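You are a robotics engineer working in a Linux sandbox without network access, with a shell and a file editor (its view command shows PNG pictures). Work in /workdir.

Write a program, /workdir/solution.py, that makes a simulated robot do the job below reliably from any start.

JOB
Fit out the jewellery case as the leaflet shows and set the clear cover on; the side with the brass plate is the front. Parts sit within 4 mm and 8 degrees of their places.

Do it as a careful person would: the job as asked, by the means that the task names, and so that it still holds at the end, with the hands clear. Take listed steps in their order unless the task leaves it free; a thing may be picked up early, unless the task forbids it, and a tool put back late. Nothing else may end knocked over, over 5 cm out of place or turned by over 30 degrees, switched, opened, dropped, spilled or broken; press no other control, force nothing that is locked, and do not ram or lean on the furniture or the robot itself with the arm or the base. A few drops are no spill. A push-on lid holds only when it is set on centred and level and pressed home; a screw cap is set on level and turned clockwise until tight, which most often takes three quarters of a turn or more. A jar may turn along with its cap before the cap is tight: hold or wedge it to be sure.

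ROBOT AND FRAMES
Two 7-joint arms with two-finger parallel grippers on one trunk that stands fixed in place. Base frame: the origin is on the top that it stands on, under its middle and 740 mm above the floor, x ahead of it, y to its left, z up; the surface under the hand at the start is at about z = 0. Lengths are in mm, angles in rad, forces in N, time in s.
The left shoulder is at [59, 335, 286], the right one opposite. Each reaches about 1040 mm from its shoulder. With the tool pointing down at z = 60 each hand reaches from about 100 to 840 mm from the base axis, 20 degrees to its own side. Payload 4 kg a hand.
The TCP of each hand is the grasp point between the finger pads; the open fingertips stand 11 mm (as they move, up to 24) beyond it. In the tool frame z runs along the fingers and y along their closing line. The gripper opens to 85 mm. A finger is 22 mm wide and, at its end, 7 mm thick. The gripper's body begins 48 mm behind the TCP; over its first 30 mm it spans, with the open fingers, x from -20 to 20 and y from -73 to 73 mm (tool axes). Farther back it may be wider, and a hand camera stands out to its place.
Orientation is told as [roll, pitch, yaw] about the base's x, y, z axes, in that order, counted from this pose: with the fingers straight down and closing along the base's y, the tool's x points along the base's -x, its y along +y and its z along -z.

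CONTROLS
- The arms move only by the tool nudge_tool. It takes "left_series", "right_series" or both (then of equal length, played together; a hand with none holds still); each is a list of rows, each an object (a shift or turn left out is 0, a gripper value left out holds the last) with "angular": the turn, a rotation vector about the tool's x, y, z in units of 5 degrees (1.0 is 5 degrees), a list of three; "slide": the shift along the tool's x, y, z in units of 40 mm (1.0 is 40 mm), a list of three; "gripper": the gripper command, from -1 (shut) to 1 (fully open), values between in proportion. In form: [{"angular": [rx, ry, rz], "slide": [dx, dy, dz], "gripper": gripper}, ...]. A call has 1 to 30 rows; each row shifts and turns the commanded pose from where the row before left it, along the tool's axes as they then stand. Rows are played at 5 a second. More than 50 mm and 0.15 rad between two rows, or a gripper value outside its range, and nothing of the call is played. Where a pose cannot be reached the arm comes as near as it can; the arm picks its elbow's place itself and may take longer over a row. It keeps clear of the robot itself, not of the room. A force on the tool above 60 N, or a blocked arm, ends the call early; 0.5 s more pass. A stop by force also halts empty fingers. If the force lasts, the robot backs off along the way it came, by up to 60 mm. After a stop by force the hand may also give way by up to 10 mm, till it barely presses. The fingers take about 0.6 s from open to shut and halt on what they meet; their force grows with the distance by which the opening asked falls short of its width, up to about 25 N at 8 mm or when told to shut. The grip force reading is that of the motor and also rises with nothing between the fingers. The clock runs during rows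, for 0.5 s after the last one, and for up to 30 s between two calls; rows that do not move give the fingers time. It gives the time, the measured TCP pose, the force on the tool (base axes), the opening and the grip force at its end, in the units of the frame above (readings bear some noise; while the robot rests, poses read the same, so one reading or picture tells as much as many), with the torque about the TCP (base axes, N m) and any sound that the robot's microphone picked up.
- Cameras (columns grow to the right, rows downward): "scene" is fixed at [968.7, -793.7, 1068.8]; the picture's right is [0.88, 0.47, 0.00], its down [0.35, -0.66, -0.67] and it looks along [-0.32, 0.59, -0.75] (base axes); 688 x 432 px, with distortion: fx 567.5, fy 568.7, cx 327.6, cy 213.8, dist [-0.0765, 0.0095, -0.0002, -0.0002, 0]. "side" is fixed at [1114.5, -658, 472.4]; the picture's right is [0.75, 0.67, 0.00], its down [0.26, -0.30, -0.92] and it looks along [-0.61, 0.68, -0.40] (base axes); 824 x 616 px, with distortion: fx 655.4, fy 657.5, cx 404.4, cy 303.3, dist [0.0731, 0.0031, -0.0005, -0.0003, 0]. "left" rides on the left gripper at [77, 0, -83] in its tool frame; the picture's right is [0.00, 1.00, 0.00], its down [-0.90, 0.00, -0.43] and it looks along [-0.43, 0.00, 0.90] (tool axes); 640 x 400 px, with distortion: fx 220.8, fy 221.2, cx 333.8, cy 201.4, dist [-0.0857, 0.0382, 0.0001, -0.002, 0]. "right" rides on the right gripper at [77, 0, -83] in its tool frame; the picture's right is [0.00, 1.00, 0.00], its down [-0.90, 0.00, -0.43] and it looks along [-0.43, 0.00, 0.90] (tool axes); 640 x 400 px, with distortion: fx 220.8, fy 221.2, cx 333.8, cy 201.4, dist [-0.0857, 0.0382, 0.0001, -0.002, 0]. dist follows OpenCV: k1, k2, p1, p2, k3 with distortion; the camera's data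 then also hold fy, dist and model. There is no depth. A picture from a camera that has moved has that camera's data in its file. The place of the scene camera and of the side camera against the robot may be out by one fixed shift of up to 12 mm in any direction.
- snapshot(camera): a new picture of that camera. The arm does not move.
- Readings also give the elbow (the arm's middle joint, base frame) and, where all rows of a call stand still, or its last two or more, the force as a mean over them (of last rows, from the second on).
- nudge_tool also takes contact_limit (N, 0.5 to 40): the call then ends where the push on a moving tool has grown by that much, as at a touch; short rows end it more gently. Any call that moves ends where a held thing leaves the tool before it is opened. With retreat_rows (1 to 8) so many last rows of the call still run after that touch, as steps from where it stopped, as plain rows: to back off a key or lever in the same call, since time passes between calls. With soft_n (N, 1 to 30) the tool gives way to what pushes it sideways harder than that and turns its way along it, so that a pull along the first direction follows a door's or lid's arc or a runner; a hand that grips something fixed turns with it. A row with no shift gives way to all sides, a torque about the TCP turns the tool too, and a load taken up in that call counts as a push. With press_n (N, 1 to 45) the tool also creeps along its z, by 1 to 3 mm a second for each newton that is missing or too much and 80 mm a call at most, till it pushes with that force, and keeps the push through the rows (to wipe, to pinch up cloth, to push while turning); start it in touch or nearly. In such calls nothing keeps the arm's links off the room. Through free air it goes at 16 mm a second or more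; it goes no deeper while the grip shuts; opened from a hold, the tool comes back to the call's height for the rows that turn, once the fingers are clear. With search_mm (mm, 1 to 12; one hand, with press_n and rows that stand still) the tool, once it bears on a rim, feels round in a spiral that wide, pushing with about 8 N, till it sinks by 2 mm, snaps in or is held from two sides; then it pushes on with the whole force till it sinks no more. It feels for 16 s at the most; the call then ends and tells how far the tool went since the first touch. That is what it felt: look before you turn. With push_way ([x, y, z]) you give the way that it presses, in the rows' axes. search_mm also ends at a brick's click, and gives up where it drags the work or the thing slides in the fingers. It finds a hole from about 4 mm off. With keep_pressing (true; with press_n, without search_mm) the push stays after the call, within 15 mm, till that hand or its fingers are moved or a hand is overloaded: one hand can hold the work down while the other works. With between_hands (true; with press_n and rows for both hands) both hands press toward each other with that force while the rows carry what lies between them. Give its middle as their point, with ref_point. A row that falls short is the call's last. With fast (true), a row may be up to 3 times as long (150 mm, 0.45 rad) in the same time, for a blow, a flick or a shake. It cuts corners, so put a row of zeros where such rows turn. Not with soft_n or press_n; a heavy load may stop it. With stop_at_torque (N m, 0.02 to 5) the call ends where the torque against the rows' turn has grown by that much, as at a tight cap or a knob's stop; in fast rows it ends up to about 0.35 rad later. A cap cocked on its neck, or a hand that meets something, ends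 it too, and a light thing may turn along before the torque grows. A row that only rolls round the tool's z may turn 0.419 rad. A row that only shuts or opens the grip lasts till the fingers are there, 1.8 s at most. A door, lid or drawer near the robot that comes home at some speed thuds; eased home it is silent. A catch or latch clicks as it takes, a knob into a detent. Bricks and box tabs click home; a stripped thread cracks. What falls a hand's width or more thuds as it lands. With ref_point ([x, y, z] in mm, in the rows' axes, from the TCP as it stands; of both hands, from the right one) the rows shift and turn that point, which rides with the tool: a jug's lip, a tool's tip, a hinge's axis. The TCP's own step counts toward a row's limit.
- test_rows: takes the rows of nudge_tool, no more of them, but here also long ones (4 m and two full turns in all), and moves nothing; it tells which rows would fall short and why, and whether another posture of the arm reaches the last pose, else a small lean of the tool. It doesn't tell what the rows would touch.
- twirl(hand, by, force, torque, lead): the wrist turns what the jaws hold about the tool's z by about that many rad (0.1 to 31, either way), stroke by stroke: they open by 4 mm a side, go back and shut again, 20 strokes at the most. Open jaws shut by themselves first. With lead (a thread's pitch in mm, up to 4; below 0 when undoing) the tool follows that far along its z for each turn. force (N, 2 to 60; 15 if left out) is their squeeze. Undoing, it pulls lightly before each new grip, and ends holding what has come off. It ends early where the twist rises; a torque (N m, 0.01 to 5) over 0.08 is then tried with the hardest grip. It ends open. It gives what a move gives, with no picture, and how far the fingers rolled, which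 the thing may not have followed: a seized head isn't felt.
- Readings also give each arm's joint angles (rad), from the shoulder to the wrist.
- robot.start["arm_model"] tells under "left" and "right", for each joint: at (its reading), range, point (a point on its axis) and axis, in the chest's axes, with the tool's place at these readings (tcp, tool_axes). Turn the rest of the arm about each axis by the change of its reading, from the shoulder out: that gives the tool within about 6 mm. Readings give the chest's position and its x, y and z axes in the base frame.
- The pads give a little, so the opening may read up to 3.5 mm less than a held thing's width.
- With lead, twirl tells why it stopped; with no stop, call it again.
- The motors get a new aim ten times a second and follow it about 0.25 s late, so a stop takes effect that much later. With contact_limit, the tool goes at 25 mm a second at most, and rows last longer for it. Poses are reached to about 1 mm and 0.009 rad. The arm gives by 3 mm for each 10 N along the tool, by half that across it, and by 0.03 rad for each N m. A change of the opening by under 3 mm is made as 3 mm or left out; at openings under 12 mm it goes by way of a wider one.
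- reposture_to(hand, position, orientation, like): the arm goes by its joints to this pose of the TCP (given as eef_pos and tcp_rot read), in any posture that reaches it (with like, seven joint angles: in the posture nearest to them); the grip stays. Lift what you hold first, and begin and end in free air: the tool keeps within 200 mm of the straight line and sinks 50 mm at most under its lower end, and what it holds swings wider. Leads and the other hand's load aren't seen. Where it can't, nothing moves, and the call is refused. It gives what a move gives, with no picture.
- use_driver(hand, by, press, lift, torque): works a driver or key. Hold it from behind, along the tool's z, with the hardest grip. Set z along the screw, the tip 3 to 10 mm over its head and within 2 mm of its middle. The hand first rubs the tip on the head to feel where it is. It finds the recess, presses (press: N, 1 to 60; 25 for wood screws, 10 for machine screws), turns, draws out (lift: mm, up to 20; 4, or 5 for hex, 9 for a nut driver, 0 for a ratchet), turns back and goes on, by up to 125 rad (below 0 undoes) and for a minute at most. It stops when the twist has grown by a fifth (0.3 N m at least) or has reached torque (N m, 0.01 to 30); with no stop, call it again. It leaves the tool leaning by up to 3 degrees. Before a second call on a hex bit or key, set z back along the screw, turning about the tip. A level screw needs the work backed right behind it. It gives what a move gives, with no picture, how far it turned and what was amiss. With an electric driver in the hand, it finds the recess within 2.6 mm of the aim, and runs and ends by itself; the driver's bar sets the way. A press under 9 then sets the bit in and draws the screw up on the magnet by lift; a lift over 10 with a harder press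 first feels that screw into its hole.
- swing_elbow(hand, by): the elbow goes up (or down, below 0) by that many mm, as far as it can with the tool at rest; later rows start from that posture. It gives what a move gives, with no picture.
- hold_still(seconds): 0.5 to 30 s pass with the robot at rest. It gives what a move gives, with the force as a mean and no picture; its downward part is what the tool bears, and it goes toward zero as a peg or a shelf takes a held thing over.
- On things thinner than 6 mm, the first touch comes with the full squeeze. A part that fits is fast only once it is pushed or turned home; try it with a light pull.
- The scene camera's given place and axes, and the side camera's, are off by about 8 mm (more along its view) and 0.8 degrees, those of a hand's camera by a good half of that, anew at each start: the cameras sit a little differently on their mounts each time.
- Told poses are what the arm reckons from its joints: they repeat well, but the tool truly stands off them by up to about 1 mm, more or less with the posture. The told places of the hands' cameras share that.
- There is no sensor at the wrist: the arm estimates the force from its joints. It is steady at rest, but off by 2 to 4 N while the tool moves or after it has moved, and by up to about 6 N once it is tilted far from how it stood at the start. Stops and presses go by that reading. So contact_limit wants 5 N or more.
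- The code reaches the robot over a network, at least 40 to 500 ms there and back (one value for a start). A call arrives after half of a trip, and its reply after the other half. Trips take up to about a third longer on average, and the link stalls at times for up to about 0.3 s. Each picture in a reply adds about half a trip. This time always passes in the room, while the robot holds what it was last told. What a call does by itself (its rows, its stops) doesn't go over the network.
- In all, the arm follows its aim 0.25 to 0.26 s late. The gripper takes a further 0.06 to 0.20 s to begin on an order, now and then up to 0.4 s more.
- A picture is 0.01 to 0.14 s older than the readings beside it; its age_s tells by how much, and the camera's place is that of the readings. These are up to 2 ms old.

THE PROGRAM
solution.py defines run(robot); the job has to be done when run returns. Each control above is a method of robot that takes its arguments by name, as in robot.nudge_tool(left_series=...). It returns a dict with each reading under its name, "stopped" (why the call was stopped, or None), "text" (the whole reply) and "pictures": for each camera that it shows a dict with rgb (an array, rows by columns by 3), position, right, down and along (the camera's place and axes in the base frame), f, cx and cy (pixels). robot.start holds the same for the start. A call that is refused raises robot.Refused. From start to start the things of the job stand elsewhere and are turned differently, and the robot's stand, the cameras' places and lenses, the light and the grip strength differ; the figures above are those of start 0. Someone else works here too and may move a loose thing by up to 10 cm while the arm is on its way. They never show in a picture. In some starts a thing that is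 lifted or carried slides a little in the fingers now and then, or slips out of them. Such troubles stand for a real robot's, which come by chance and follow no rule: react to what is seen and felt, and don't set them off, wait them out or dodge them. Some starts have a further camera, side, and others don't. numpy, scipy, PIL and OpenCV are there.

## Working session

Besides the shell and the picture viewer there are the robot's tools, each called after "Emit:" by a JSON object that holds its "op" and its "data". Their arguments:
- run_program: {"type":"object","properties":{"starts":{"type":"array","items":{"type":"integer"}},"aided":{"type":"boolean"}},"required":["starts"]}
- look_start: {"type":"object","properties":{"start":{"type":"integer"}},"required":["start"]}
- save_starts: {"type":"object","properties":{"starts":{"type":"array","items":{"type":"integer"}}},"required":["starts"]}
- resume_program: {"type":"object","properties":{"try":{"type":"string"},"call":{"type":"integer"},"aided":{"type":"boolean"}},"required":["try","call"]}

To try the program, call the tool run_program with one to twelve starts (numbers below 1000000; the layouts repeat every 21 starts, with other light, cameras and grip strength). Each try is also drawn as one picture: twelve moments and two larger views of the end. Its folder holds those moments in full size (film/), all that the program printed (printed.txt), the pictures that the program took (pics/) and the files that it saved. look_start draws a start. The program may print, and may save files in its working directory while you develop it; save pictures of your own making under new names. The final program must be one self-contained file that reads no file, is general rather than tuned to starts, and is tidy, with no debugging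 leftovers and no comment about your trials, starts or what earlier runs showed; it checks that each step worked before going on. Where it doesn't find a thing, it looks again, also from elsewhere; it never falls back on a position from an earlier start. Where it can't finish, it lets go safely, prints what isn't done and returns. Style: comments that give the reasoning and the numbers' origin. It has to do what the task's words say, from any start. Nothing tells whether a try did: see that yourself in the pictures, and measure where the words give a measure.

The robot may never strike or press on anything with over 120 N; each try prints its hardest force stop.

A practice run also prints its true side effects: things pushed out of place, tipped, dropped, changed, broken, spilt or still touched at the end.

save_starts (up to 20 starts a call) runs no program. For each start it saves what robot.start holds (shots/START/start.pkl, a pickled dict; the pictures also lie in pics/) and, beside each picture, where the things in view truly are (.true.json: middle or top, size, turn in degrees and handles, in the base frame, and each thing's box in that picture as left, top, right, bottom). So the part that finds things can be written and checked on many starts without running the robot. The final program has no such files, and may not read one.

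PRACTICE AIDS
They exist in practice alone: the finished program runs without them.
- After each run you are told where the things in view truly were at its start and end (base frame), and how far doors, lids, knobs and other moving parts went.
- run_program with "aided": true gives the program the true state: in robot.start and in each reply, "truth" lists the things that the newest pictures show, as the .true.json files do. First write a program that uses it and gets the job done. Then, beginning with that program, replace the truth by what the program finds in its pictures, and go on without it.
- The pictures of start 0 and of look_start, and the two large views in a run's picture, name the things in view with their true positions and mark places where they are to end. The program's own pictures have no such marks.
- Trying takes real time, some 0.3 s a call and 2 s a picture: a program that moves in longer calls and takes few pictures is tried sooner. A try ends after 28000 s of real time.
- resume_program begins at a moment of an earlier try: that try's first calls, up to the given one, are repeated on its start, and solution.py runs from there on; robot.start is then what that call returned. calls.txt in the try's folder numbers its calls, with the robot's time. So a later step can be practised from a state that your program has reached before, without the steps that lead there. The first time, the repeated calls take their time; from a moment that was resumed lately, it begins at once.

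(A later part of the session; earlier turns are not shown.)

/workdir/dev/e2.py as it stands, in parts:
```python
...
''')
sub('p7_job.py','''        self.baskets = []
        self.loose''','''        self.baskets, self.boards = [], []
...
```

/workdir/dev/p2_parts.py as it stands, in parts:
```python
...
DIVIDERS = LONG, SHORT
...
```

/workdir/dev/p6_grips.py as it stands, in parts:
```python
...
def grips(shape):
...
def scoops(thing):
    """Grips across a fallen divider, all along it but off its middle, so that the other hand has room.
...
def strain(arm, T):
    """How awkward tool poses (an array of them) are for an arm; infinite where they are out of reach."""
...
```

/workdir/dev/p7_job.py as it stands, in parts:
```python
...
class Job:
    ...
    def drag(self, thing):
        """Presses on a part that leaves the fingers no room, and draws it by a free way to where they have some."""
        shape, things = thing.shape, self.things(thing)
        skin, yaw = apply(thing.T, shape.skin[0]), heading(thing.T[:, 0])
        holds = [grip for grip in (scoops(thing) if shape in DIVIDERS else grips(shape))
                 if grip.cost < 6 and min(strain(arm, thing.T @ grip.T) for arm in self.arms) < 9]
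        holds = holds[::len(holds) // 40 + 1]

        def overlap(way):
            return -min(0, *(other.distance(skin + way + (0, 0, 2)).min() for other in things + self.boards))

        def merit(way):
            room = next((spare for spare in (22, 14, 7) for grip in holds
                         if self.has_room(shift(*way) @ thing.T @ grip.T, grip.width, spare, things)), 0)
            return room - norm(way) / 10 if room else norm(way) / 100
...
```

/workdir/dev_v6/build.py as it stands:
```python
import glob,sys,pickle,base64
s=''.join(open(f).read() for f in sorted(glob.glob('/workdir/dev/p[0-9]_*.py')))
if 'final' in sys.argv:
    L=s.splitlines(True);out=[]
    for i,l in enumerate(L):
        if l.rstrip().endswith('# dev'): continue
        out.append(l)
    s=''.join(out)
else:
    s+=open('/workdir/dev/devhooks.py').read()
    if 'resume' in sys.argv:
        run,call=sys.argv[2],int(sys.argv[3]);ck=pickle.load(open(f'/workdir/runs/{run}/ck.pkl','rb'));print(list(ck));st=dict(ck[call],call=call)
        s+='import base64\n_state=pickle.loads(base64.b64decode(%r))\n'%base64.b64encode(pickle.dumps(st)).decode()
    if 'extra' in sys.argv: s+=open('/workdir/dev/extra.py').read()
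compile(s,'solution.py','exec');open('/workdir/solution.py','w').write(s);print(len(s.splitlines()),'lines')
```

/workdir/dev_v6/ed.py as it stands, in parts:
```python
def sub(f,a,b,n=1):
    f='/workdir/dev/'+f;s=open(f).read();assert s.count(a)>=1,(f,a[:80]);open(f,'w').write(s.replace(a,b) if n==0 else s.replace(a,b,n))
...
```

```bash
cd /workdir/dev; python3 - <<'E'
from ed import *
sub('p7_job.py','''        holds = [grip for grip in (scoops(thing) if shape in DIVIDERS else grips(shape))
                 if grip.cost < 6 and min(strain(arm, thing.T @ grip.T) for arm in self.arms) < 9]
''','''        holds = [grip for grip in (scoops(thing) if shape in DIVIDERS else grips(shape)) for T in [thing.T @ grip.T]
                 if grip.cost < 6 and abs(T[2, 1]) < 0.35 and min(strain(arm, T) for arm in self.arms) < 9]
''')
E
cd ..; python3 dev/build.py; cd dev; python3 t67.py | tail -15; cat extra.py; cat devhooks.py; cat brief.sh
```

```text
1842 lines
      drag ring cone 60 [13.  -0.8  0. ] 20.7 0.0 <549.3 -215.0 85.0|180.0 0.0 -3.4>
    travel right <549.3 -215.0 115.0|180.0 0.0 -3.4>
    1.0s
025_start63 670 ring cone <584.3 -202.7 29.4|179.6 -67.1 -124.9>
    -> inf
    0.1s
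      drag ring cone 64 [12.7 -2.8  0. ] 20.7 0.0 <586.4 -220.2 73.8|180.0 0.0 10.1>
    travel right <586.4 -220.2 103.8|180.0 0.0 10.1>
    0.9s
025_start64 752 ring cone <440.2 79.8 23.9|-178.9 66.3 177.2>
    -> inf
    0.1s
      drag ring cone 26 [9.6 8.7 0. ] 20.7 0.0 <466.7 83.0 51.6|180.0 0.0 42.2>
    travel right <466.7 83.0 81.6|180.0 0.0 42.2>
    0.8s

# ---- scenario: drop parts on purpose, then go on as usual
import random
_line_up=Job.line_up;_rng=[None];_todo=[]
def _line_up2(self,arm,seat,rise):
    if _rng[0] is None:
        _rng[0]=rng=random.Random(int(1000*abs(_start_x[0])));_todo.extend(_PLAN(rng))
    rng=_rng[0]
    if _todo and _todo[0][0]<=len(self.seated):
        _,lo,hi=_todo.pop(0);a=arm.tool;b=self.case.T@shift(z=rise+20)@seat@inv(arm.load.held)
        ps=[a]+arm.route(a,b,10,arm.roll);f=rng.uniform(lo,hi);g=ps[int(f*(len(ps)-1))].copy();g[2,3]=b[2,3]
        self.travel(arm,arm.within_reach(g));d=inv(arm.tool)[:3,:3]@unit((b-a)[:3,3]*(1,1,0))*rng.choice((.2,.5))
        nm=arm.load.shape.name;w=arm.load.grip.width;arm.load=None;arm.play([{'slide':d.tolist(),'gripper':min(1,(w+25)/42.5-1)},{'slide':d.tolist()},{},{},{}]);arm.asked=w+25
        note('DROP',nm,f,arm.tool);raise Trouble('dropped on purpose: '+nm)
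    return _line_up(self,arm,seat,rise)
Job.line_up=_line_up2
_start_x=[0];_run0=_run
def _run(robot):
    _start_x[0]=robot.start['left_eef_pos'][0];_run0(robot)
def _PLAN(rng): return [(rng.choice((0,0,1,2,3)),0.1,0.85),(rng.choice((4,5,6,7)),0.2,0.9),(8,0.1,0.85),(rng.choice((9,10)),0.1,0.85),(11,0.35,0.9)]


# ---- dev hooks
import time, pickle, os, traceback
_log=[None];_n=[0];_t0=time.time();_calls=[0];_pics=[]
def _fmt(a):
    if isinstance(a,np.ndarray) and a.shape==(4,4): return '<%.1f %.1f %.1f|%.1f %.1f %.1f>'%(*a[:3,3],*Rotation.from_matrix(a[:3,:3]).as_euler('xyz',degrees=True))
    if isinstance(a,np.ndarray): return str(a.round(1))
    if isinstance(a,(float,np.floating)): return '%.2f'%a
    if isinstance(a,(list,tuple)): return '['+' '.join(map(_fmt,a))+']'
    return str(a)
def note(*a):
    if _log[0] is None: _log[0]=open('log.txt','w')
    _log[0].write('%d %ds '%(_calls[0],time.time()-_t0)+' '.join(map(_fmt,a))+'\n');_log[0].flush()
def show(views,items,others=()):
    for v in views:
        z=2;im=cv2.resize((255*(v.rgb/255)**.8)[:,:,::-1].astype(np.uint8),None,fx=z,fy=z,interpolation=cv2.INTER_CUBIC)
        for sh,T in items:
            P,n,off,st=find_edges(v,sh,T,2,[o for o in others if o.shape is not sh or norm(o.T-T)>3]);q=v.project(apply(T,sh.points[P]))
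            for a,o,s in zip(q,off,st): cv2.circle(im,tuple(((a+.5)*z).astype(int).tolist()),1,(0,255,0) if s>5 and abs(o)<1 else (0,0,255),-1)
        _n[0]+=1;cv2.imwrite('s%03d.jpg'%_n[0],im);note('    pic s%03d view %d'%(_n[0],getattr(v,'number',-1)))
_look=Arm.look
def _look2(self):
    v=_look(self);v.number=len(_pics)
    _pics.append(dict(rgb=v.rgb.astype(np.uint8),position=v.told[:3,3],right=v.told[:3,0],down=v.told[:3,1],along=v.told[:3,2],f=v.focal[0],fy=v.focal[1],cx=v.centre[0],cy=v.centre[1],dist=v.dist,tool=v.tool,gap=v.gap,hand=self.side,tag='',fix=self.eye.fix.copy(),truth=_truth[0]));return v
Arm.look=_look2
_run=run;_truth=[None];_state=None
_NAMES={'cover':'case cover','case':'jewellery case'}
def true(th):
    tt=[t for t in (_truth[0] or []) if t['name']==_NAMES.get(th.shape.name,th.shape.name)]
    if not tt: return ''
    m=th.middle;t=min(tt,key=lambda t:norm(m-t['centre']))
    return 'ERR(%.0f %.0f %.0f|%.0f tilt %.0f/%s)'%(*(m-t['centre']),(heading(th.T[:,0])/DEG-t['yaw']+90)%180-90,lean(th.T)/DEG,t.get('tilt'))
_SH={s.name:s for s,_ in STEPS};_ck={}
def checkpoint(job):
    note('====',len(job.seated),STEPS[len(job.seated)][0].name if len(job.seated)<len(STEPS) else '')
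    _ck[_calls[0]]=dict(boards=[b.T for b in job.boards],baskets=[b.T for b in job.baskets],case=job.case.T,back=job.back,loose=[(t.shape.name,t.T) for t in job.loose],seated=[(s.name,T) for s,T in job.seated],
        arms=[(a.eye.fix,a.eye.table,a.asked) for a in job.arms],start=_start[0])
    pickle.dump(_ck,open('ck.pkl','wb'))
def restore(job):
    if not _state: return False
    job.case=Thing(CASE,_state['case']);job.back=_state['back'];job.baskets=[Thing(BASKET,T) for T in _state.get('baskets',[])];job.loose=[Thing(_SH[n],T) for n,T in _state['loose']];job.seated=[(_SH[n],T) for n,T in _state['seated']]
    job.boards=[Thing(s,T) for s,T in zip((RACK,PLATE),_state.get('boards',[]))]
    for a,(f,t,k) in zip(job.arms,_state['arms']): a.eye.fix,a.eye.table,a.asked,a.eye.doubt=f,t,k,1.5
    return True
_start=[None]
def run(robot):
    _start[0]=_state['start'] if _state else {k:v for k,v in robot.start.items() if k in('arm_model','chest position')}
    if _state: _calls[0]=_state['call']
    class Rec:
        start={**_start[0],**robot.start};Refused=robot.Refused
        def __getattr__(s,name):
            def f(**k):
                _calls[0]+=1;r=getattr(robot,name)(**k)
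                if 'truth' in r and name=='snapshot': _truth[0]=r['truth']
                return r
            return f
    try: _run(Rec())
    except Exception as e:
        note(traceback.format_exc());print('CRASH',repr(e))
    finally:
        note('end');pickle.dump(dict(pics=_pics,truth=robot.start.get('truth')),open('data.pkl','wb'))
#!/bin/bash
# short digest of a run's log
python3 - "$@" <<'P'
import sys,re
for r in sys.argv[1:]:
    print('#####',r);L=open(f'/workdir/runs/{r}/log.txt').read().splitlines()
    for l in L:
        m=re.search(r'ERR\((\S+) (\S+) (\S+)\|(\S+) tilt (\d+)/(\d+)',l);bad=False
        if m:
            e=[float(x) for x in m.groups()];bad=max(map(abs,e[:3]))>(3 if ' found ' in l else 2) or abs(e[3])>3 or abs(e[4]-e[5])>4
        s=re.search(r'short by (\S+)',l)
        if bad or re.search('TROUBLE|Traceback|Error|again|searched|left the|spots|not there',l) or (s and float(s[1])>3.5) or ('STOP' in l and 'as was asked' not in l): print(l[:210])
    print(L[-1])
P
```

Emit:
{"op": "run_program", "data": {"starts": [5,8,9,11,14,16,17,20,23,24], "aided": true}}

```text
start 5: the program ran to its end; ended at 1152 s after 699 calls; force stops 0; side effects: none; picture: runs/026_start5/film.png
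truly, at the start (base frame, mm): jewellery case middle [556.0, 192.0, 19.0], turned 96.0 degrees; long divider middle [445.0, 465.0, 18.0], turned 90.0 degrees; short divider middle [595.0, 380.0, 18.0], turned 180.0 degrees; short divider middle [595.0, 430.0, 18.0], turned 180.0 degrees; short divider middle [595.0, 480.0, 18.0], turned 180.0 degrees; ring roll middle [634.0, -195.0, 25.0], turned 126.0 degrees; ring roll middle [708.0, -200.0, 23.0], turned 37.0 degrees; ring roll middle [668.0, -31.0, 25.0], turned -175.0 degrees; ring roll middle [596.0, -22.0, 25.0], turned 4.0 degrees; watch pillow middle [677.0, 553.0, 25.0], turned -46.0 degrees; watch pillow middle [529.0, 554.0, 25.0], turned -43.0 degrees; ring cone middle [595.0, -85.0, 30.0], turned 180.0 degrees; case cover middle [482.0, -85.0, 47.0], turned 90.0 degrees; divider rack middle [550.0, 465.0, 8.0], turned 90.0 degrees; blue jeans middle [369.0, 714.0, 40.0], its own corners (two of the hem, then the upper outer ends) [[500.0, 738.0, 45.0], [394.0, 814.0, 29.0], [290.0, 814.0, 6.0], [343.0, 716.0, 10.0]], the middle of its top edge [285.0, 729.0, 5.0], 22% lying open; case leaflet middle [280.0, 228.0, 133.0], turned 91.0 degrees
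truly, at the end (base frame, mm): jewellery case middle [559.0, 192.0, 19.0], turned 96.0 degrees; long divider middle [559.0, 192.0, 24.0], turned -84.0 degrees; short divider middle [564.0, 141.0, 24.0], turned -174.0 degrees; short divider middle [559.0, 191.0, 24.0], turned -174.0 degrees; short divider middle [554.0, 242.0, 24.0], turned -175.0 degrees; ring roll middle [569.0, 270.0, 31.0], turned 96.0 degrees; ring roll middle [579.0, 169.0, 31.0], turned 96.0 degrees; ring roll middle [611.0, 171.0, 31.0], turned -85.0 degrees; ring roll middle [601.0, 272.0, 31.0], turned 97.0 degrees; watch pillow middle [523.0, 213.0, 31.0], turned -85.0 degrees; watch pillow middle [533.0, 114.0, 31.0], turned -84.0 degrees; ring cone middle [600.0, 119.0, 36.0], turned -84.0 degrees; case cover middle [559.0, 191.0, 53.0], turned 96.0 degrees; blue jeans middle [369.0, 714.0, 40.0], its own corners (two of the hem, then the upper outer ends) [[500.0, 738.0, 45.0], [394.0, 814.0, 29.0], [290.0, 814.0, 6.0], [343.0, 716.0, 10.0]], the middle of its top edge [285.0, 729.0, 5.0], 22% lying open; purple t-shirt middle [375.0, -344.0, 39.0], its own corners (two of the hem, then the upper outer ends) [[379.0, -264.0, 6.0], [398.0, -339.0, 5.0], [277.0, -360.0, 5.0], [448.0, -284.0, 7.0]], the middle of its top edge [323.0, -434.0, 5.0], 17% lying open; orders basket middle [365.0, 715.0, 43.0], turned 180.0 degrees
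the right arm was stopped in row 1 (right hand): the held thing left the tool
the left arm was stopped in row 2 (left hand): the held thing left the tool
The case is fitted out and covered.

start 8: the program ran to its end; ended at 1200 s after 784 calls; force stops 0; side effects: none; picture: runs/026_start8/film.png
truly, at the start (base frame, mm): jewellery case middle [529.0, -6.0, 19.0], turned 99.0 degrees; long divider middle [445.0, 265.0, 18.0], turned 90.0 degrees; short divider middle [595.0, 180.0, 18.0], turned -180.0 degrees; short divider middle [595.0, 230.0, 18.0], turned -180.0 degrees; short divider middle [595.0, 280.0, 18.0], turned -180.0 degrees; ring roll middle [623.0, -379.0, 25.0], turned 61.0 degrees; ring roll middle [683.0, -324.0, 25.0], turned 106.0 degrees; ring roll middle [658.0, -244.0, 25.0], turned 90.0 degrees; ring roll middle [657.0, -182.0, 25.0], turned -180.0 degrees; watch pillow middle [707.0, 337.0, 24.0], turned -70.0 degrees; watch pillow middle [561.0, 367.0, 25.0], turned 105.0 degrees; ring cone middle [593.0, -276.0, 30.0], turned -180.0 degrees; case cover middle [480.0, -276.0, 47.0], turned 90.0 degrees; case leaflet middle [283.0, 24.0, 133.0], turned 89.0 degrees; divider rack middle [550.0, 265.0, 8.0], turned 90.0 degrees; cover board middle [548.0, -276.0, 3.0], turned 90.0 degrees
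truly, at the end (base frame, mm): jewellery case middle [528.0, -6.0, 19.0], turned 99.0 degrees; long divider middle [528.0, -5.0, 24.0], turned -81.0 degrees; short divider middle [520.0, 45.0, 24.0], turned -171.0 degrees; short divider middle [536.0, -56.0, 24.0], turned -171.0 degrees; short divider middle [529.0, -6.0, 24.0], turned -171.0 degrees; ring roll middle [550.0, -28.0, 31.0], turned 99.0 degrees; ring roll middle [565.0, 78.0, 31.0], turned 99.0 degrees; ring roll middle [581.0, -23.0, 31.0], turned 99.0 degrees; ring roll middle [534.0, 73.0, 31.0], turned 99.0 degrees; watch pillow middle [492.0, 13.0, 31.0], turned -81.0 degrees; watch pillow middle [508.0, -85.0, 31.0], turned 99.0 degrees; ring cone middle [573.0, -76.0, 36.0], turned -81.0 degrees; case cover middle [529.0, -6.0, 53.0], turned 99.0 degrees; purple t-shirt middle [375.0, -544.0, 40.0], its own corners (two of the hem, then the upper outer ends) [[379.0, -464.0, 6.0], [398.0, -539.0, 5.0], [277.0, -560.0, 5.0], [448.0, -483.0, 7.0]], the middle of its top edge [323.0, -634.0, 5.0], 17% lying open; blue jeans middle [369.0, 515.0, 40.0], its own corners (two of the hem, then the upper outer ends) [[500.0, 538.0, 45.0], [394.0, 614.0, 29.0], [290.0, 614.0, 6.0], [343.0, 516.0, 10.0]], the middle of its top edge [285.0, 529.0, 5.0], 22% lying open; returns basket middle [365.0, -535.0, 43.0], turned 180.0 degrees
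the long divider did not go in
the left arm was stopped in row 2 (left hand): the held thing left the tool
the right arm was stopped in row 3 (right hand): the held thing left the tool
The case is fitted out and covered.

start 9: the program ran to its end; ended at 759 s after 534 calls; force stops 0; side effects: none; picture: runs/026_start9/film.png
truly, at the start (base frame, mm): jewellery case middle [560.0, 208.0, 19.0], turned 178.0 degrees; long divider middle [445.0, 465.0, 18.0], turned 90.0 degrees; short divider middle [595.0, 380.0, 18.0], turned -180.0 degrees; short divider middle [595.0, 430.0, 18.0], turned -180.0 degrees; short divider middle [595.0, 480.0, 18.0], turned -180.0 degrees; ring roll middle [652.0, -183.0, 25.0], turned -163.0 degrees; ring roll middle [660.0, -116.0, 25.0], turned 180.0 degrees; ring roll middle [695.0, 18.0, 25.0], turned -178.0 degrees; ring roll middle [603.0, 26.0, 25.0], turned -36.0 degrees; watch pillow middle [642.0, 570.0, 25.0], turned 142.0 degrees; watch pillow middle [520.0, 547.0, 25.0], turned -107.0 degrees; ring cone middle [595.0, -85.0, 30.0], turned 180.0 degrees; case cover middle [482.0, -85.0, 47.0], turned 90.0 degrees; divider rack middle [550.0, 465.0, 8.0], turned 90.0 degrees; case leaflet middle [273.0, 216.0, 133.0], turned 93.0 degrees; blue jeans middle [369.0, 715.0, 40.0], its own corners (two of the hem, then the upper outer ends) [[500.0, 738.0, 45.0], [394.0, 814.0, 29.0], [290.0, 814.0, 6.0], [343.0, 716.0, 10.0]], the middle of its top edge [285.0, 729.0, 5.0], 22% lying open
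truly, at the end (base frame, mm): jewellery case middle [560.0, 209.0, 19.0], turned 178.0 degrees; long divider middle [560.0, 209.0, 24.0], turned -2.0 degrees; short divider middle [560.0, 209.0, 24.0], turned 88.0 degrees; short divider middle [611.0, 207.0, 24.0], turned 88.0 degrees; short divider middle [509.0, 210.0, 24.0], turned 88.0 degrees; ring roll middle [485.0, 261.0, 31.0], turned -2.0 degrees; ring roll middle [484.0, 228.0, 31.0], turned 178.0 degrees; ring roll middle [586.0, 225.0, 31.0], turned 179.0 degrees; ring roll middle [587.0, 258.0, 31.0], turned 178.0 degrees; watch pillow middle [533.0, 178.0, 31.0], turned -2.0 degrees; watch pillow middle [636.0, 174.0, 31.0], turned 179.0 degrees; ring cone middle [638.0, 240.0, 36.0], turned 178.0 degrees; case cover middle [560.0, 209.0, 53.0], turned 178.0 degrees; blue jeans middle [369.0, 715.0, 40.0], its own corners (two of the hem, then the upper outer ends) [[500.0, 738.0, 45.0], [394.0, 814.0, 29.0], [290.0, 814.0, 6.0], [343.0, 716.0, 10.0]], the middle of its top edge [285.0, 729.0, 5.0], 22% lying open; purple t-shirt middle [375.0, -344.0, 40.0], its own corners (two of the hem, then the upper outer ends) [[379.0, -264.0, 6.0], [398.0, -339.0, 5.0], [277.0, -360.0, 5.0], [448.0, -283.0, 7.0]], the middle of its top edge [323.0, -434.0, 5.0], 17% lying open; orders basket middle [365.0, 715.0, 43.0], turned -180.0 degrees
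The case is fitted out and covered.

start 11: the program ran to its end; ended at 1053 s after 648 calls; force stops 0; side effects: none; picture: runs/026_start11/film.png
truly, at the start (base frame, mm): jewellery case middle [525.0, -9.0, 19.0], turned 90.0 degrees; long divider middle [345.0, 265.0, 18.0], turned 90.0 degrees; short divider middle [495.0, 180.0, 18.0], turned -180.0 degrees; short divider middle [495.0, 230.0, 18.0], turned -180.0 degrees; short divider middle [495.0, 280.0, 18.0], turned -180.0 degrees; ring roll middle [604.0, -420.0, 21.0], turned 93.0 degrees; ring roll middle [533.0, -367.0, 25.0], turned 44.0 degrees; ring roll middle [568.0, -242.0, 25.0], turned 91.0 degrees; ring roll middle [511.0, -182.0, 25.0], turned -30.0 degrees; watch pillow middle [510.0, 356.0, 25.0], turned -24.0 degrees; watch pillow middle [404.0, 341.0, 25.0], turned -76.0 degrees; ring cone middle [503.0, -274.0, 30.0], turned -179.0 degrees; case cover middle [390.0, -276.0, 47.0], turned 91.0 degrees; cover board middle [458.0, -275.0, 3.0], turned 91.0 degrees; divider rack middle [450.0, 265.0, 8.0], turned 90.0 degrees; case leaflet middle [168.0, -12.0, 133.0], turned 93.0 degrees
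truly, at the end (base frame, mm): jewellery case middle [525.0, -15.0, 19.0], turned 91.0 degrees; long divider middle [525.0, -14.0, 24.0], turned 91.0 degrees; short divider middle [525.0, 37.0, 24.0], turned -179.0 degrees; short divider middle [526.0, -65.0, 24.0], turned -179.0 degrees; short divider middle [525.0, -14.0, 24.0], turned -179.0 degrees; ring roll middle [542.0, 63.0, 31.0], turned 91.0 degrees; ring roll middle [574.0, 63.0, 31.0], turned 91.0 degrees; ring roll middle [575.0, -40.0, 31.0], turned 91.0 degrees; ring roll middle [543.0, -39.0, 31.0], turned -89.0 degrees; watch pillow middle [492.0, -90.0, 31.0], turned -89.0 degrees; watch pillow middle [404.0, 343.0, 25.0], turned -76.0 degrees; ring cone middle [559.0, -90.0, 36.0], turned -89.0 degrees; case cover middle [390.0, -276.0, 47.0], turned 91.0 degrees; purple t-shirt middle [275.0, -544.0, 40.0], its own corners (two of the hem, then the upper outer ends) [[279.0, -464.0, 6.0], [298.0, -539.0, 5.0], [177.0, -560.0, 5.0], [348.0, -483.0, 7.0]], the middle of its top edge [223.0, -634.0, 5.0], 17% lying open; blue jeans middle [269.0, 515.0, 40.0], its own corners (two of the hem, then the upper outer ends) [[400.0, 538.0, 45.0], [294.0, 614.0, 29.0], [190.0, 614.0, 6.0], [243.0, 516.0, 10.0]], the middle of its top edge [185.0, 529.0, 5.0], 22% lying open; returns basket middle [265.0, -535.0, 43.0], turned 180.0 degrees
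no watch pillow is to be seen
no watch pillow is to be seen
no watch pillow is to be seen
no watch pillow is to be seen
no watch pillow is to be seen
no watch pillow is to be seen
no watch pillow is to be seen
no watch pillow is to be seen
Not in place: watch pillow, cover.

start 14: the program ran to its end; ended at 691 s after 518 calls; force stops 0; side effects: none; picture: runs/026_start14/film.png
truly, at the start (base frame, mm): jewellery case middle [491.0, 3.0, 19.0], turned 94.0 degrees; long divider middle [345.0, 265.0, 18.0], turned 90.0 degrees; short divider middle [495.0, 180.0, 18.0], turned 180.0 degrees; short divider middle [495.0, 230.0, 18.0], turned 180.0 degrees; short divider middle [495.0, 280.0, 18.0], turned 180.0 degrees; ring roll middle [543.0, -375.0, 25.0], turned -90.0 degrees; ring roll middle [560.0, -316.0, 25.0], turned 180.0 degrees; ring roll middle [560.0, -254.0, 25.0], turned 90.0 degrees; ring roll middle [559.0, -156.0, 24.0], turned -127.0 degrees; watch pillow middle [584.0, 346.0, 25.0], turned -58.0 degrees; watch pillow middle [396.0, 334.0, 25.0], turned -137.0 degrees; ring cone middle [495.0, -285.0, 30.0], turned 180.0 degrees; case cover middle [382.0, -285.0, 47.0], turned 90.0 degrees; cover board middle [450.0, -285.0, 3.0], turned 90.0 degrees; divider rack middle [450.0, 265.0, 8.0], turned 90.0 degrees; case leaflet middle [172.0, -5.0, 133.0], turned 91.0 degrees
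truly, at the end (base frame, mm): jewellery case middle [492.0, 3.0, 19.0], turned 93.0 degrees; long divider middle [492.0, 3.0, 24.0], turned 94.0 degrees; short divider middle [495.0, -48.0, 24.0], turned -177.0 degrees; short divider middle [488.0, 54.0, 24.0], turned -176.0 degrees; short divider middle [492.0, 3.0, 24.0], turned -176.0 degrees; ring roll middle [543.0, -19.0, 31.0], turned -87.0 degrees; ring roll middle [536.0, 83.0, 31.0], turned 94.0 degrees; ring roll middle [512.0, -21.0, 31.0], turned 93.0 degrees; ring roll middle [505.0, 80.0, 31.0], turned -86.0 degrees; watch pillow middle [464.0, -76.0, 31.0], turned -86.0 degrees; watch pillow middle [457.0, 25.0, 31.0], turned -86.0 degrees; ring cone middle [530.0, -72.0, 36.0], turned -86.0 degrees; case cover middle [491.0, 3.0, 53.0], turned 93.0 degrees; purple t-shirt middle [275.0, -544.0, 40.0], its own corners (two of the hem, then the upper outer ends) [[279.0, -464.0, 6.0], [298.0, -539.0, 5.0], [177.0, -560.0, 5.0], [348.0, -484.0, 7.0]], the middle of its top edge [223.0, -634.0, 5.0], 17% lying open; blue jeans middle [269.0, 514.0, 40.0], its own corners (two of the hem, then the upper outer ends) [[400.0, 538.0, 45.0], [294.0, 614.0, 29.0], [190.0, 614.0, 6.0], [243.0, 516.0, 10.0]], the middle of its top edge [185.0, 529.0, 5.0], 22% lying open; returns basket middle [265.0, -535.0, 43.0], turned 180.0 degrees
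The case is fitted out and covered.

start 16: the program ran to its end; ended at 799 s after 586 calls; force stops 0; side effects: none; picture: runs/026_start16/film.png
truly, at the start (base frame, mm): jewellery case middle [519.0, -25.0, 19.0], turned -171.0 degrees; long divider middle [445.0, 265.0, 18.0], turned 90.0 degrees; short divider middle [595.0, 180.0, 18.0], turned 180.0 degrees; short divider middle [595.0, 230.0, 18.0], turned 180.0 degrees; short divider middle [595.0, 280.0, 18.0], turned 180.0 degrees; ring roll middle [615.0, -395.0, 25.0], turned -39.0 degrees; ring roll middle [675.0, -298.0, 25.0], turned 99.0 degrees; ring roll middle [697.0, -240.0, 25.0], turned 9.0 degrees; ring roll middle [660.0, -192.0, 25.0], turned 180.0 degrees; watch pillow middle [617.0, 330.0, 25.0], turned -1.0 degrees; watch pillow middle [550.0, 350.0, 25.0], turned 90.0 degrees; ring cone middle [595.0, -285.0, 30.0], turned 180.0 degrees; case cover middle [482.0, -285.0, 47.0], turned 90.0 degrees; cover board middle [550.0, -285.0, 3.0], turned 90.0 degrees; case leaflet middle [272.0, -88.0, 133.0], turned 92.0 degrees; divider rack middle [550.0, 265.0, 8.0], turned 90.0 degrees
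truly, at the end (base frame, mm): jewellery case middle [531.0, -24.0, 19.0], turned -170.0 degrees; long divider middle [531.0, -24.0, 24.0], turned -170.0 degrees; short divider middle [581.0, -15.0, 24.0], turned 100.0 degrees; short divider middle [481.0, -33.0, 24.0], turned 100.0 degrees; short divider middle [532.0, -24.0, 24.0], turned 100.0 degrees; ring roll middle [553.0, -3.0, 31.0], turned 10.0 degrees; ring roll middle [548.0, 30.0, 31.0], turned -170.0 degrees; ring roll middle [453.0, -19.0, 31.0], turned -169.0 degrees; ring roll middle [447.0, 12.0, 31.0], turned -170.0 degrees; watch pillow middle [511.0, -61.0, 31.0], turned -170.0 degrees; watch pillow middle [611.0, -43.0, 31.0], turned 10.0 degrees; ring cone middle [601.0, 22.0, 36.0], turned -170.0 degrees; case cover middle [532.0, -23.0, 53.0], turned -170.0 degrees; purple t-shirt middle [375.0, -544.0, 40.0], its own corners (two of the hem, then the upper outer ends) [[379.0, -464.0, 6.0], [398.0, -539.0, 5.0], [277.0, -560.0, 5.0], [448.0, -484.0, 7.0]], the middle of its top edge [323.0, -634.0, 5.0], 17% lying open; blue jeans middle [369.0, 514.0, 40.0], its own corners (two of the hem, then the upper outer ends) [[500.0, 538.0, 45.0], [394.0, 614.0, 29.0], [290.0, 614.0, 6.0], [343.0, 516.0, 10.0]], the middle of its top edge [285.0, 529.0, 5.0], 22% lying open; returns basket middle [365.0, -535.0, 43.0], turned 180.0 degrees
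The case is fitted out and covered.

start 17: the program ran to its end; ended at 771 s after 549 calls; force stops 0; side effects: none; picture: runs/026_start17/film.png
truly, at the start (base frame, mm): jewellery case middle [549.0, 205.0, 19.0], turned 92.0 degrees; long divider middle [445.0, 465.0, 18.0], turned 90.0 degrees; short divider middle [595.0, 380.0, 18.0], turned 180.0 degrees; short divider middle [595.0, 430.0, 18.0], turned 180.0 degrees; short divider middle [595.0, 480.0, 18.0], turned 180.0 degrees; ring roll middle [705.0, -176.0, 24.0], turned 38.0 degrees; ring roll middle [600.0, -175.0, 25.0], turned 32.0 degrees; ring roll middle [660.0, -54.0, 25.0], turned 90.0 degrees; ring roll middle [650.0, 53.0, 22.0], turned -160.0 degrees; watch pillow middle [677.0, 562.0, 25.0], turned 28.0 degrees; watch pillow middle [504.0, 559.0, 25.0], turned 74.0 degrees; ring cone middle [595.0, -85.0, 30.0], turned 180.0 degrees; case cover middle [482.0, -85.0, 47.0], turned 90.0 degrees; case leaflet middle [279.0, 213.0, 133.0], turned 89.0 degrees; divider rack middle [550.0, 465.0, 8.0], turned 90.0 degrees; cover board middle [550.0, -85.0, 3.0], turned 90.0 degrees
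truly, at the end (base frame, mm): jewellery case middle [550.0, 198.0, 19.0], turned 92.0 degrees; long divider middle [550.0, 199.0, 24.0], turned -88.0 degrees; short divider middle [552.0, 148.0, 24.0], turned -178.0 degrees; short divider middle [550.0, 199.0, 24.0], turned -178.0 degrees; short divider middle [548.0, 250.0, 24.0], turned -178.0 degrees; ring roll middle [564.0, 275.0, 31.0], turned 92.0 degrees; ring roll middle [596.0, 277.0, 31.0], turned 92.0 degrees; ring roll middle [568.0, 174.0, 31.0], turned 92.0 degrees; ring roll middle [600.0, 175.0, 31.0], turned -88.0 degrees; watch pillow middle [518.0, 121.0, 31.0], turned 92.0 degrees; watch pillow middle [517.0, 222.0, 31.0], turned 92.0 degrees; ring cone middle [586.0, 123.0, 36.0], turned -88.0 degrees; case cover middle [550.0, 198.0, 53.0], turned 92.0 degrees; blue jeans middle [369.0, 714.0, 40.0], its own corners (two of the hem, then the upper outer ends) [[500.0, 738.0, 45.0], [394.0, 814.0, 29.0], [290.0, 814.0, 6.0], [343.0, 716.0, 10.0]], the middle of its top edge [285.0, 729.0, 5.0], 22% lying open; purple t-shirt middle [375.0, -344.0, 40.0], its own corners (two of the hem, then the upper outer ends) [[379.0, -264.0, 6.0], [398.0, -339.0, 5.0], [277.0, -360.0, 5.0], [448.0, -284.0, 7.0]], the middle of its top edge [323.0, -434.0, 5.0], 17% lying open; orders basket middle [365.0, 715.0, 43.0], turned 180.0 degrees
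The case is fitted out and covered.

start 20: the program ran to its end; ended at 1030 s after 565 calls; force stops 0; side effects: none; picture: runs/026_start20/film.png
truly, at the start (base frame, mm): jewellery case middle [512.0, -10.0, 19.0], turned 95.0 degrees; long divider middle [345.0, 265.0, 18.0], turned 90.0 degrees; short divider middle [495.0, 180.0, 18.0], turned 180.0 degrees; short divider middle [495.0, 230.0, 18.0], turned 180.0 degrees; short divider middle [495.0, 280.0, 18.0], turned 180.0 degrees; ring roll middle [595.0, -344.0, 25.0], turned 93.0 degrees; ring roll middle [505.0, -372.0, 25.0], turned -122.0 degrees; ring roll middle [599.0, -233.0, 25.0], turned -111.0 degrees; ring roll middle [530.0, -184.0, 25.0], turned -72.0 degrees; watch pillow middle [613.0, 392.0, 22.0], turned -172.0 degrees; watch pillow middle [468.0, 332.0, 25.0], turned -98.0 degrees; ring cone middle [504.0, -277.0, 30.0], turned 179.0 degrees; case cover middle [391.0, -275.0, 47.0], turned 89.0 degrees; cover board middle [459.0, -277.0, 3.0], turned 89.0 degrees; divider rack middle [450.0, 265.0, 8.0], turned 90.0 degrees; case leaflet middle [177.0, -2.0, 133.0], turned 90.0 degrees
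truly, at the end (base frame, mm): jewellery case middle [513.0, -17.0, 19.0], turned 95.0 degrees; long divider middle [513.0, -17.0, 24.0], turned 95.0 degrees; short divider middle [508.0, 34.0, 24.0], turned -175.0 degrees; short divider middle [513.0, -17.0, 24.0], turned -175.0 degrees; short divider middle [518.0, -68.0, 24.0], turned -175.0 degrees; ring roll middle [533.0, -41.0, 31.0], turned 95.0 degrees; ring roll middle [555.0, 64.0, 31.0], turned -84.0 degrees; ring roll middle [523.0, 61.0, 31.0], turned -85.0 degrees; ring roll middle [564.0, -38.0, 31.0], turned -85.0 degrees; watch pillow middle [478.0, 4.0, 31.0], turned -84.0 degrees; watch pillow middle [488.0, -97.0, 31.0], turned -85.0 degrees; ring cone middle [553.0, -89.0, 36.0], turned -85.0 degrees; case cover middle [513.0, -18.0, 53.0], turned 95.0 degrees; purple t-shirt middle [275.0, -544.0, 40.0], its own corners (two of the hem, then the upper outer ends) [[279.0, -464.0, 6.0], [298.0, -539.0, 5.0], [177.0, -560.0, 5.0], [348.0, -484.0, 7.0]], the middle of its top edge [223.0, -634.0, 5.0], 17% lying open; blue jeans middle [269.0, 514.0, 40.0], its own corners (two of the hem, then the upper outer ends) [[400.0, 538.0, 45.0], [294.0, 614.0, 29.0], [190.0, 614.0, 6.0], [243.0, 516.0, 10.0]], the middle of its top edge [185.0, 529.0, 5.0], 22% lying open; returns basket middle [265.0, -535.0, 43.0], turned 180.0 degrees
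the right arm was stopped in row 2 (right hand): the held thing left the tool
The case is fitted out and covered.

start 23: the program ran to its end; ended at 864 s after 592 calls; force stops 0; side effects: none; picture: runs/026_start23/film.png
truly, at the start (base frame, mm): jewellery case middle [530.0, 8.0, 19.0], turned -179.0 degrees; long divider middle [344.0, 251.0, 18.0], turned 89.0 degrees; short divider middle [492.0, 163.0, 18.0], turned 179.0 degrees; short divider middle [493.0, 213.0, 18.0], turned 179.0 degrees; short divider middle [494.0, 263.0, 18.0], turned 179.0 degrees; ring roll middle [515.0, -391.0, 25.0], turned -163.0 degrees; ring roll middle [607.0, -348.0, 23.0], turned -160.0 degrees; ring roll middle [560.0, -254.0, 25.0], turned 90.0 degrees; ring roll middle [541.0, -170.0, 25.0], turned -119.0 degrees; watch pillow middle [533.0, 319.0, 25.0], turned 38.0 degrees; watch pillow middle [451.0, 334.0, 25.0], turned 89.0 degrees; ring cone middle [495.0, -285.0, 30.0], turned 180.0 degrees; case cover middle [382.0, -285.0, 47.0], turned 90.0 degrees; divider rack middle [449.0, 249.0, 8.0], turned 89.0 degrees; cover board middle [450.0, -285.0, 3.0], turned 90.0 degrees; case leaflet middle [177.0, 18.0, 133.0], turned 92.0 degrees
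truly, at the end (base frame, mm): jewellery case middle [535.0, 7.0, 19.0], turned -179.0 degrees; long divider middle [535.0, 7.0, 24.0], turned 1.0 degrees; short divider middle [484.0, 6.0, 24.0], turned 91.0 degrees; short divider middle [586.0, 8.0, 24.0], turned 91.0 degrees; short divider middle [535.0, 7.0, 24.0], turned 91.0 degrees; ring roll middle [458.0, 55.0, 31.0], turned 1.0 degrees; ring roll middle [457.0, 23.0, 31.0], turned 1.0 degrees; ring roll middle [559.0, 57.0, 31.0], turned -180.0 degrees; ring roll middle [559.0, 25.0, 31.0], turned 1.0 degrees; watch pillow middle [611.0, -25.0, 31.0], turned 1.0 degrees; watch pillow middle [511.0, -27.0, 31.0], turned 1.0 degrees; ring cone middle [611.0, 42.0, 36.0], turned -179.0 degrees; case cover middle [535.0, 7.0, 53.0], turned -179.0 degrees; purple t-shirt middle [275.0, -544.0, 40.0], its own corners (two of the hem, then the upper outer ends) [[279.0, -464.0, 6.0], [298.0, -539.0, 5.0], [177.0, -560.0, 5.0], [348.0, -483.0, 7.0]], the middle of its top edge [223.0, -634.0, 5.0], 17% lying open; blue jeans middle [269.0, 515.0, 40.0], its own corners (two of the hem, then the upper outer ends) [[400.0, 538.0, 45.0], [294.0, 614.0, 29.0], [190.0, 614.0, 6.0], [243.0, 516.0, 10.0]], the middle of its top edge [185.0, 529.0, 5.0], 22% lying open; returns basket middle [265.0, -535.0, 43.0], turned 180.0 degrees
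the right arm was stopped in row 6 (right hand): the held thing left the tool
The case is fitted out and covered.

start 24: the program ran to its end; ended at 1037 s after 756 calls; force stops 0; side effects: none; picture: runs/026_start24/film.png
truly, at the start (base frame, mm): jewellery case middle [544.0, 178.0, 19.0], turned -84.0 degrees; long divider middle [445.0, 465.0, 18.0], turned 90.0 degrees; short divider middle [595.0, 380.0, 18.0], turned 180.0 degrees; short divider middle [595.0, 430.0, 18.0], turned 180.0 degrees; short divider middle [595.0, 480.0, 18.0], turned 180.0 degrees; ring roll middle [605.0, -183.0, 25.0], turned -82.0 degrees; ring roll middle [734.0, -128.0, 15.0], turned 72.0 degrees; ring roll middle [681.0, -48.0, 25.0], turned -97.0 degrees; ring roll middle [678.0, 24.0, 25.0], turned -75.0 degrees; watch pillow middle [630.0, 533.0, 25.0], turned -56.0 degrees; watch pillow middle [550.0, 550.0, 25.0], turned 90.0 degrees; ring cone middle [595.0, -85.0, 30.0], turned 180.0 degrees; case cover middle [482.0, -85.0, 47.0], turned 90.0 degrees; divider rack middle [550.0, 465.0, 8.0], turned 90.0 degrees; case leaflet middle [284.0, 238.0, 133.0], turned 91.0 degrees; cover board middle [550.0, -85.0, 3.0], turned 90.0 degrees
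truly, at the end (base frame, mm): jewellery case middle [544.0, 181.0, 19.0], turned -83.0 degrees; long divider middle [544.0, 182.0, 24.0], turned -84.0 degrees; short divider middle [538.0, 232.0, 24.0], turned -174.0 degrees; short divider middle [544.0, 182.0, 24.0], turned -173.0 degrees; short divider middle [550.0, 131.0, 24.0], turned -174.0 degrees; ring roll middle [503.0, 100.0, 31.0], turned 96.0 degrees; ring roll middle [534.0, 103.0, 31.0], turned 96.0 degrees; ring roll middle [523.0, 206.0, 31.0], turned -84.0 degrees; ring roll middle [491.0, 202.0, 31.0], turned -83.0 degrees; watch pillow middle [579.0, 159.0, 31.0], turned -84.0 degrees; watch pillow middle [569.0, 260.0, 31.0], turned 96.0 degrees; ring cone middle [502.0, 253.0, 36.0], turned -83.0 degrees; case cover middle [545.0, 181.0, 53.0], turned 97.0 degrees; blue jeans middle [369.0, 714.0, 40.0], its own corners (two of the hem, then the upper outer ends) [[500.0, 738.0, 45.0], [394.0, 814.0, 29.0], [290.0, 814.0, 6.0], [343.0, 716.0, 10.0]], the middle of its top edge [285.0, 729.0, 5.0], 22% lying open; purple t-shirt middle [375.0, -344.0, 40.0], its own corners (two of the hem, then the upper outer ends) [[379.0, -264.0, 6.0], [398.0, -339.0, 5.0], [277.0, -360.0, 5.0], [448.0, -284.0, 7.0]], the middle of its top edge [323.0, -434.0, 5.0], 17% lying open; orders basket middle [365.0, 715.0, 43.0], turned 180.0 degrees
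the right arm was stopped in row 10 (right hand): the held thing left the tool
solution.py:1790: UserWarning: Gimbal lock detected. Setting third angle to zero since it is not possible to uniquely determine all angles.
  if isinstance(a,(list,tuple)): return '['+' '.join(map(_fmt,a))+']'
the left arm was stopped in row 5 (left hand): the held thing left the tool
The case is fitted out and covered.
```

```bash
cd /workdir; grep -n "pillow" runs/026_start11/log.txt | cut -c1-170 | head -60; grep -n "boards" runs/026_start11/log.txt | head -3
```

```text
36:71 179s     try watch pillow True 0.89 <509.5 357.2 24.4|0.0 0.0 156.6> 0.79
37:71 179s     try watch pillow True 0.17 <402.9 342.3 24.4|-0.0 -0.0 103.8> 0.85
38:71 210s     try watch pillow False 0.28 <402.9 342.3 24.4|-0.0 -0.0 103.8> 0.85
39:71 210s     try watch pillow False 0.14 <402.9 342.3 24.4|0.0 0.0 -76.2> 0.85
40:71 210s     try watch pillow False 0.17 <364.1 -284.1 37.2|131.5 -11.5 83.3> 0.00
41:71 210s     try watch pillow False 0.13 <352.5 -258.3 11.4|-92.6 28.3 -4.8> 0.00
42:71 210s     try watch pillow False 0.05 <339.1 -333.0 -28.8|-164.7 -22.8 -112.0> 0.00
53:71 210s found watch pillow <509.5 357.2 24.4|0.0 0.0 156.6> ERR(-1 1 -1|1 tilt 0/0)
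280:402 908s ==== 9 watch pillow
282:414 934s inspect watch pillow <509.4 358.7 24.4|0.0 0.0 156.3> 0.89 was <509.5 357.2 24.4|0.0 0.0 156.6> ERR(-1 1 -1|0 tilt 0/0)
287:418 944s gripped watch pillow 37.10 29.3 <509.9 357.7 43.3|180.0 -0.1 66.1> [ 1.1 -2.1  3.6]
303:440 1031s ==== 10 watch pillow
304:440 1031s TROUBLE no watch pillow is to be seen 
313:470 1133s     try watch pillow True 0.17 <403.2 344.1 24.4|-0.0 -0.0 103.3> 0.92
314:470 1133s     try watch pillow True 0.41 <486.7 62.3 30.7|-0.0 -0.0 92.2> 0.00
315:470 1133s     try watch pillow True 0.34 <559.5 11.5 12.4|-6.0 -1.1 89.8> 0.00
316:470 1133s     try watch pillow True 0.24 <490.3 -34.1 34.5|-14.4 6.6 89.9> 0.00
317:470 1133s     try watch pillow True 0.24 <488.9 16.6 30.7|0.0 -0.0 91.5> 0.00
318:470 1143s     try watch pillow False 0.27 <403.2 344.1 24.4|-0.0 -0.0 103.3> 0.92
319:470 1143s     try watch pillow False 0.16 <403.2 344.1 24.4|0.0 0.0 -76.7> 0.92
320:470 1143s     try watch pillow False 0.18 <355.2 -286.1 29.7|-100.8 -63.3 4.4> 0.00
321:470 1143s     try watch pillow False 0.14 <315.3 -282.7 -47.0|-111.9 -60.5 26.5> 0.00
323:470 1143s ==== 10 watch pillow
324:470 1143s TROUBLE no watch pillow is to be seen 
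333:500 1264s     try watch pillow True 0.15 <403.6 344.1 24.4|-0.0 -0.0 103.5> 0.91
334:500 1264s     try watch pillow True 0.41 <488.0 63.2 28.7|4.8 14.8 92.2> 0.00
335:500 1264s     try watch pillow True 0.33 <563.0 3.6 30.7|-0.0 0.0 90.0> 0.00
336:500 1264s     try watch pillow True 0.26 <490.4 1.7 30.7|-0.0 0.0 91.9> 0.00
337:500 1264s     try watch pillow True 0.17 <488.8 -42.6 30.7|-0.0 0.0 91.7> 0.00
338:500 1264s     try watch pillow True 0.05 <568.4 -93.3 18.2|0.9 -20.6 90.2> 0.00
339:500 1275s     try watch pillow False 0.33 <403.6 344.1 24.4|0.0 0.0 -76.5> 0.91
340:500 1275s     try watch pillow False 0.13 <403.6 344.1 24.4|0.0 0.0 -76.5> 0.91
341:500 1275s     try watch pillow False 0.16 <368.5 -279.3 35.9|90.0 -0.0 -19.1> 0.00
342:500 1275s     try watch pillow False 0.09 <360.3 -286.1 35.9|90.0 -0.0 113.7> 0.00
343:500 1275s     try watch pillow False 0.09 <337.0 -322.7 -16.3|155.3 -53.3 -44.1> 0.00
345:500 1275s ==== 10 watch pillow
346:500 1275s TROUBLE no watch pillow is to be seen 
355:529 1390s     try watch pillow True 0.17 <402.9 344.3 24.4|0.0 -0.0 102.2> 0.81
356:529 1390s     try watch pillow True 0.42 <490.6 71.1 10.9|3.2 -16.9 92.5> 0.00
357:529 1390s     try watch pillow True 0.34 <563.9 9.5 24.2|15.9 -11.7 89.8> 0.00
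358:529 1390s     try watch pillow True 0.24 <488.0 11.3 28.2|5.2 -5.6 90.8> 0.00
359:529 1390s     try watch pillow True 0.22 <483.3 -41.4 -8.9|0.3 -3.0 90.5> 0.00
360:529 1401s     try watch pillow False 0.27 <402.9 344.3 24.4|0.0 0.0 -77.8> 0.82
361:529 1401s     try watch pillow False 0.14 <402.9 344.3 24.4|-0.0 -0.0 102.2> 0.82
362:529 1401s     try watch pillow False 0.17 <370.1 -250.2 62.8|21.0 -15.7 -15.7> 0.00
363:529 1401s     try watch pillow False 0.12 <330.9 -258.4 -17.2|-88.1 -62.8 -1.0> 0.00
364:529 1401s     try watch pillow False 0.05 <333.5 -371.4 -26.1|70.6 -36.9 71.3> 0.00
366:529 1401s ==== 10 watch pillow
367:529 1401s TROUBLE no watch pillow is to be seen 
376:558 1500s     try watch pillow True 0.15 <403.3 344.3 24.4|-0.0 -0.0 103.2> 0.93
377:558 1500s     try watch pillow True 0.41 <487.9 62.5 30.7|-0.0 -0.0 90.8> 0.00
378:558 1500s     try watch pillow True 0.33 <560.5 12.1 30.7|0.0 0.0 91.0> 0.00
379:558 1500s     try watch pillow True 0.23 <488.5 -36.0 30.7|0.0 -0.0 87.5> 0.00
380:558 1500s     try watch pillow True 0.23 <484.9 11.6 -4.7|8.4 -15.7 82.8> 0.00
381:558 1508s     try watch pillow False 0.27 <403.3 344.3 24.4|0.0 0.0 -76.8> 0.93
382:558 1508s     try watch pillow False 0.15 <403.3 344.3 24.4|-0.0 -0.0 103.2> 0.93
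383:558 1508s     try watch pillow False 0.18 <350.8 -303.3 24.4|180.0 -0.0 31.9> 0.00
384:558 1508s     try watch pillow False 0.15 <337.8 -265.9 9.3|42.1 1.9 -91.2> 0.00
386:558 1508s ==== 10 watch pillow
387:558 1508s TROUBLE no watch pillow is to be seen 
5:71 140s boards [<449.9 266.6 -0.0|0.0 -0.0 -0.0> <458.4 -274.4 -0.0|-0.0 -0.0 0.8>]
306:470 1123s boards [<450.0 268.1 -0.0|0.0 -0.0 -0.0> <458.5 -274.6 -0.0|0.0 -0.0 0.8>]
326:500 1255s boards [<450.1 268.6 -0.0|-0.0 -0.0 -0.1> <458.3 -274.4 -0.0|0.0 0.0 0.8>]
```

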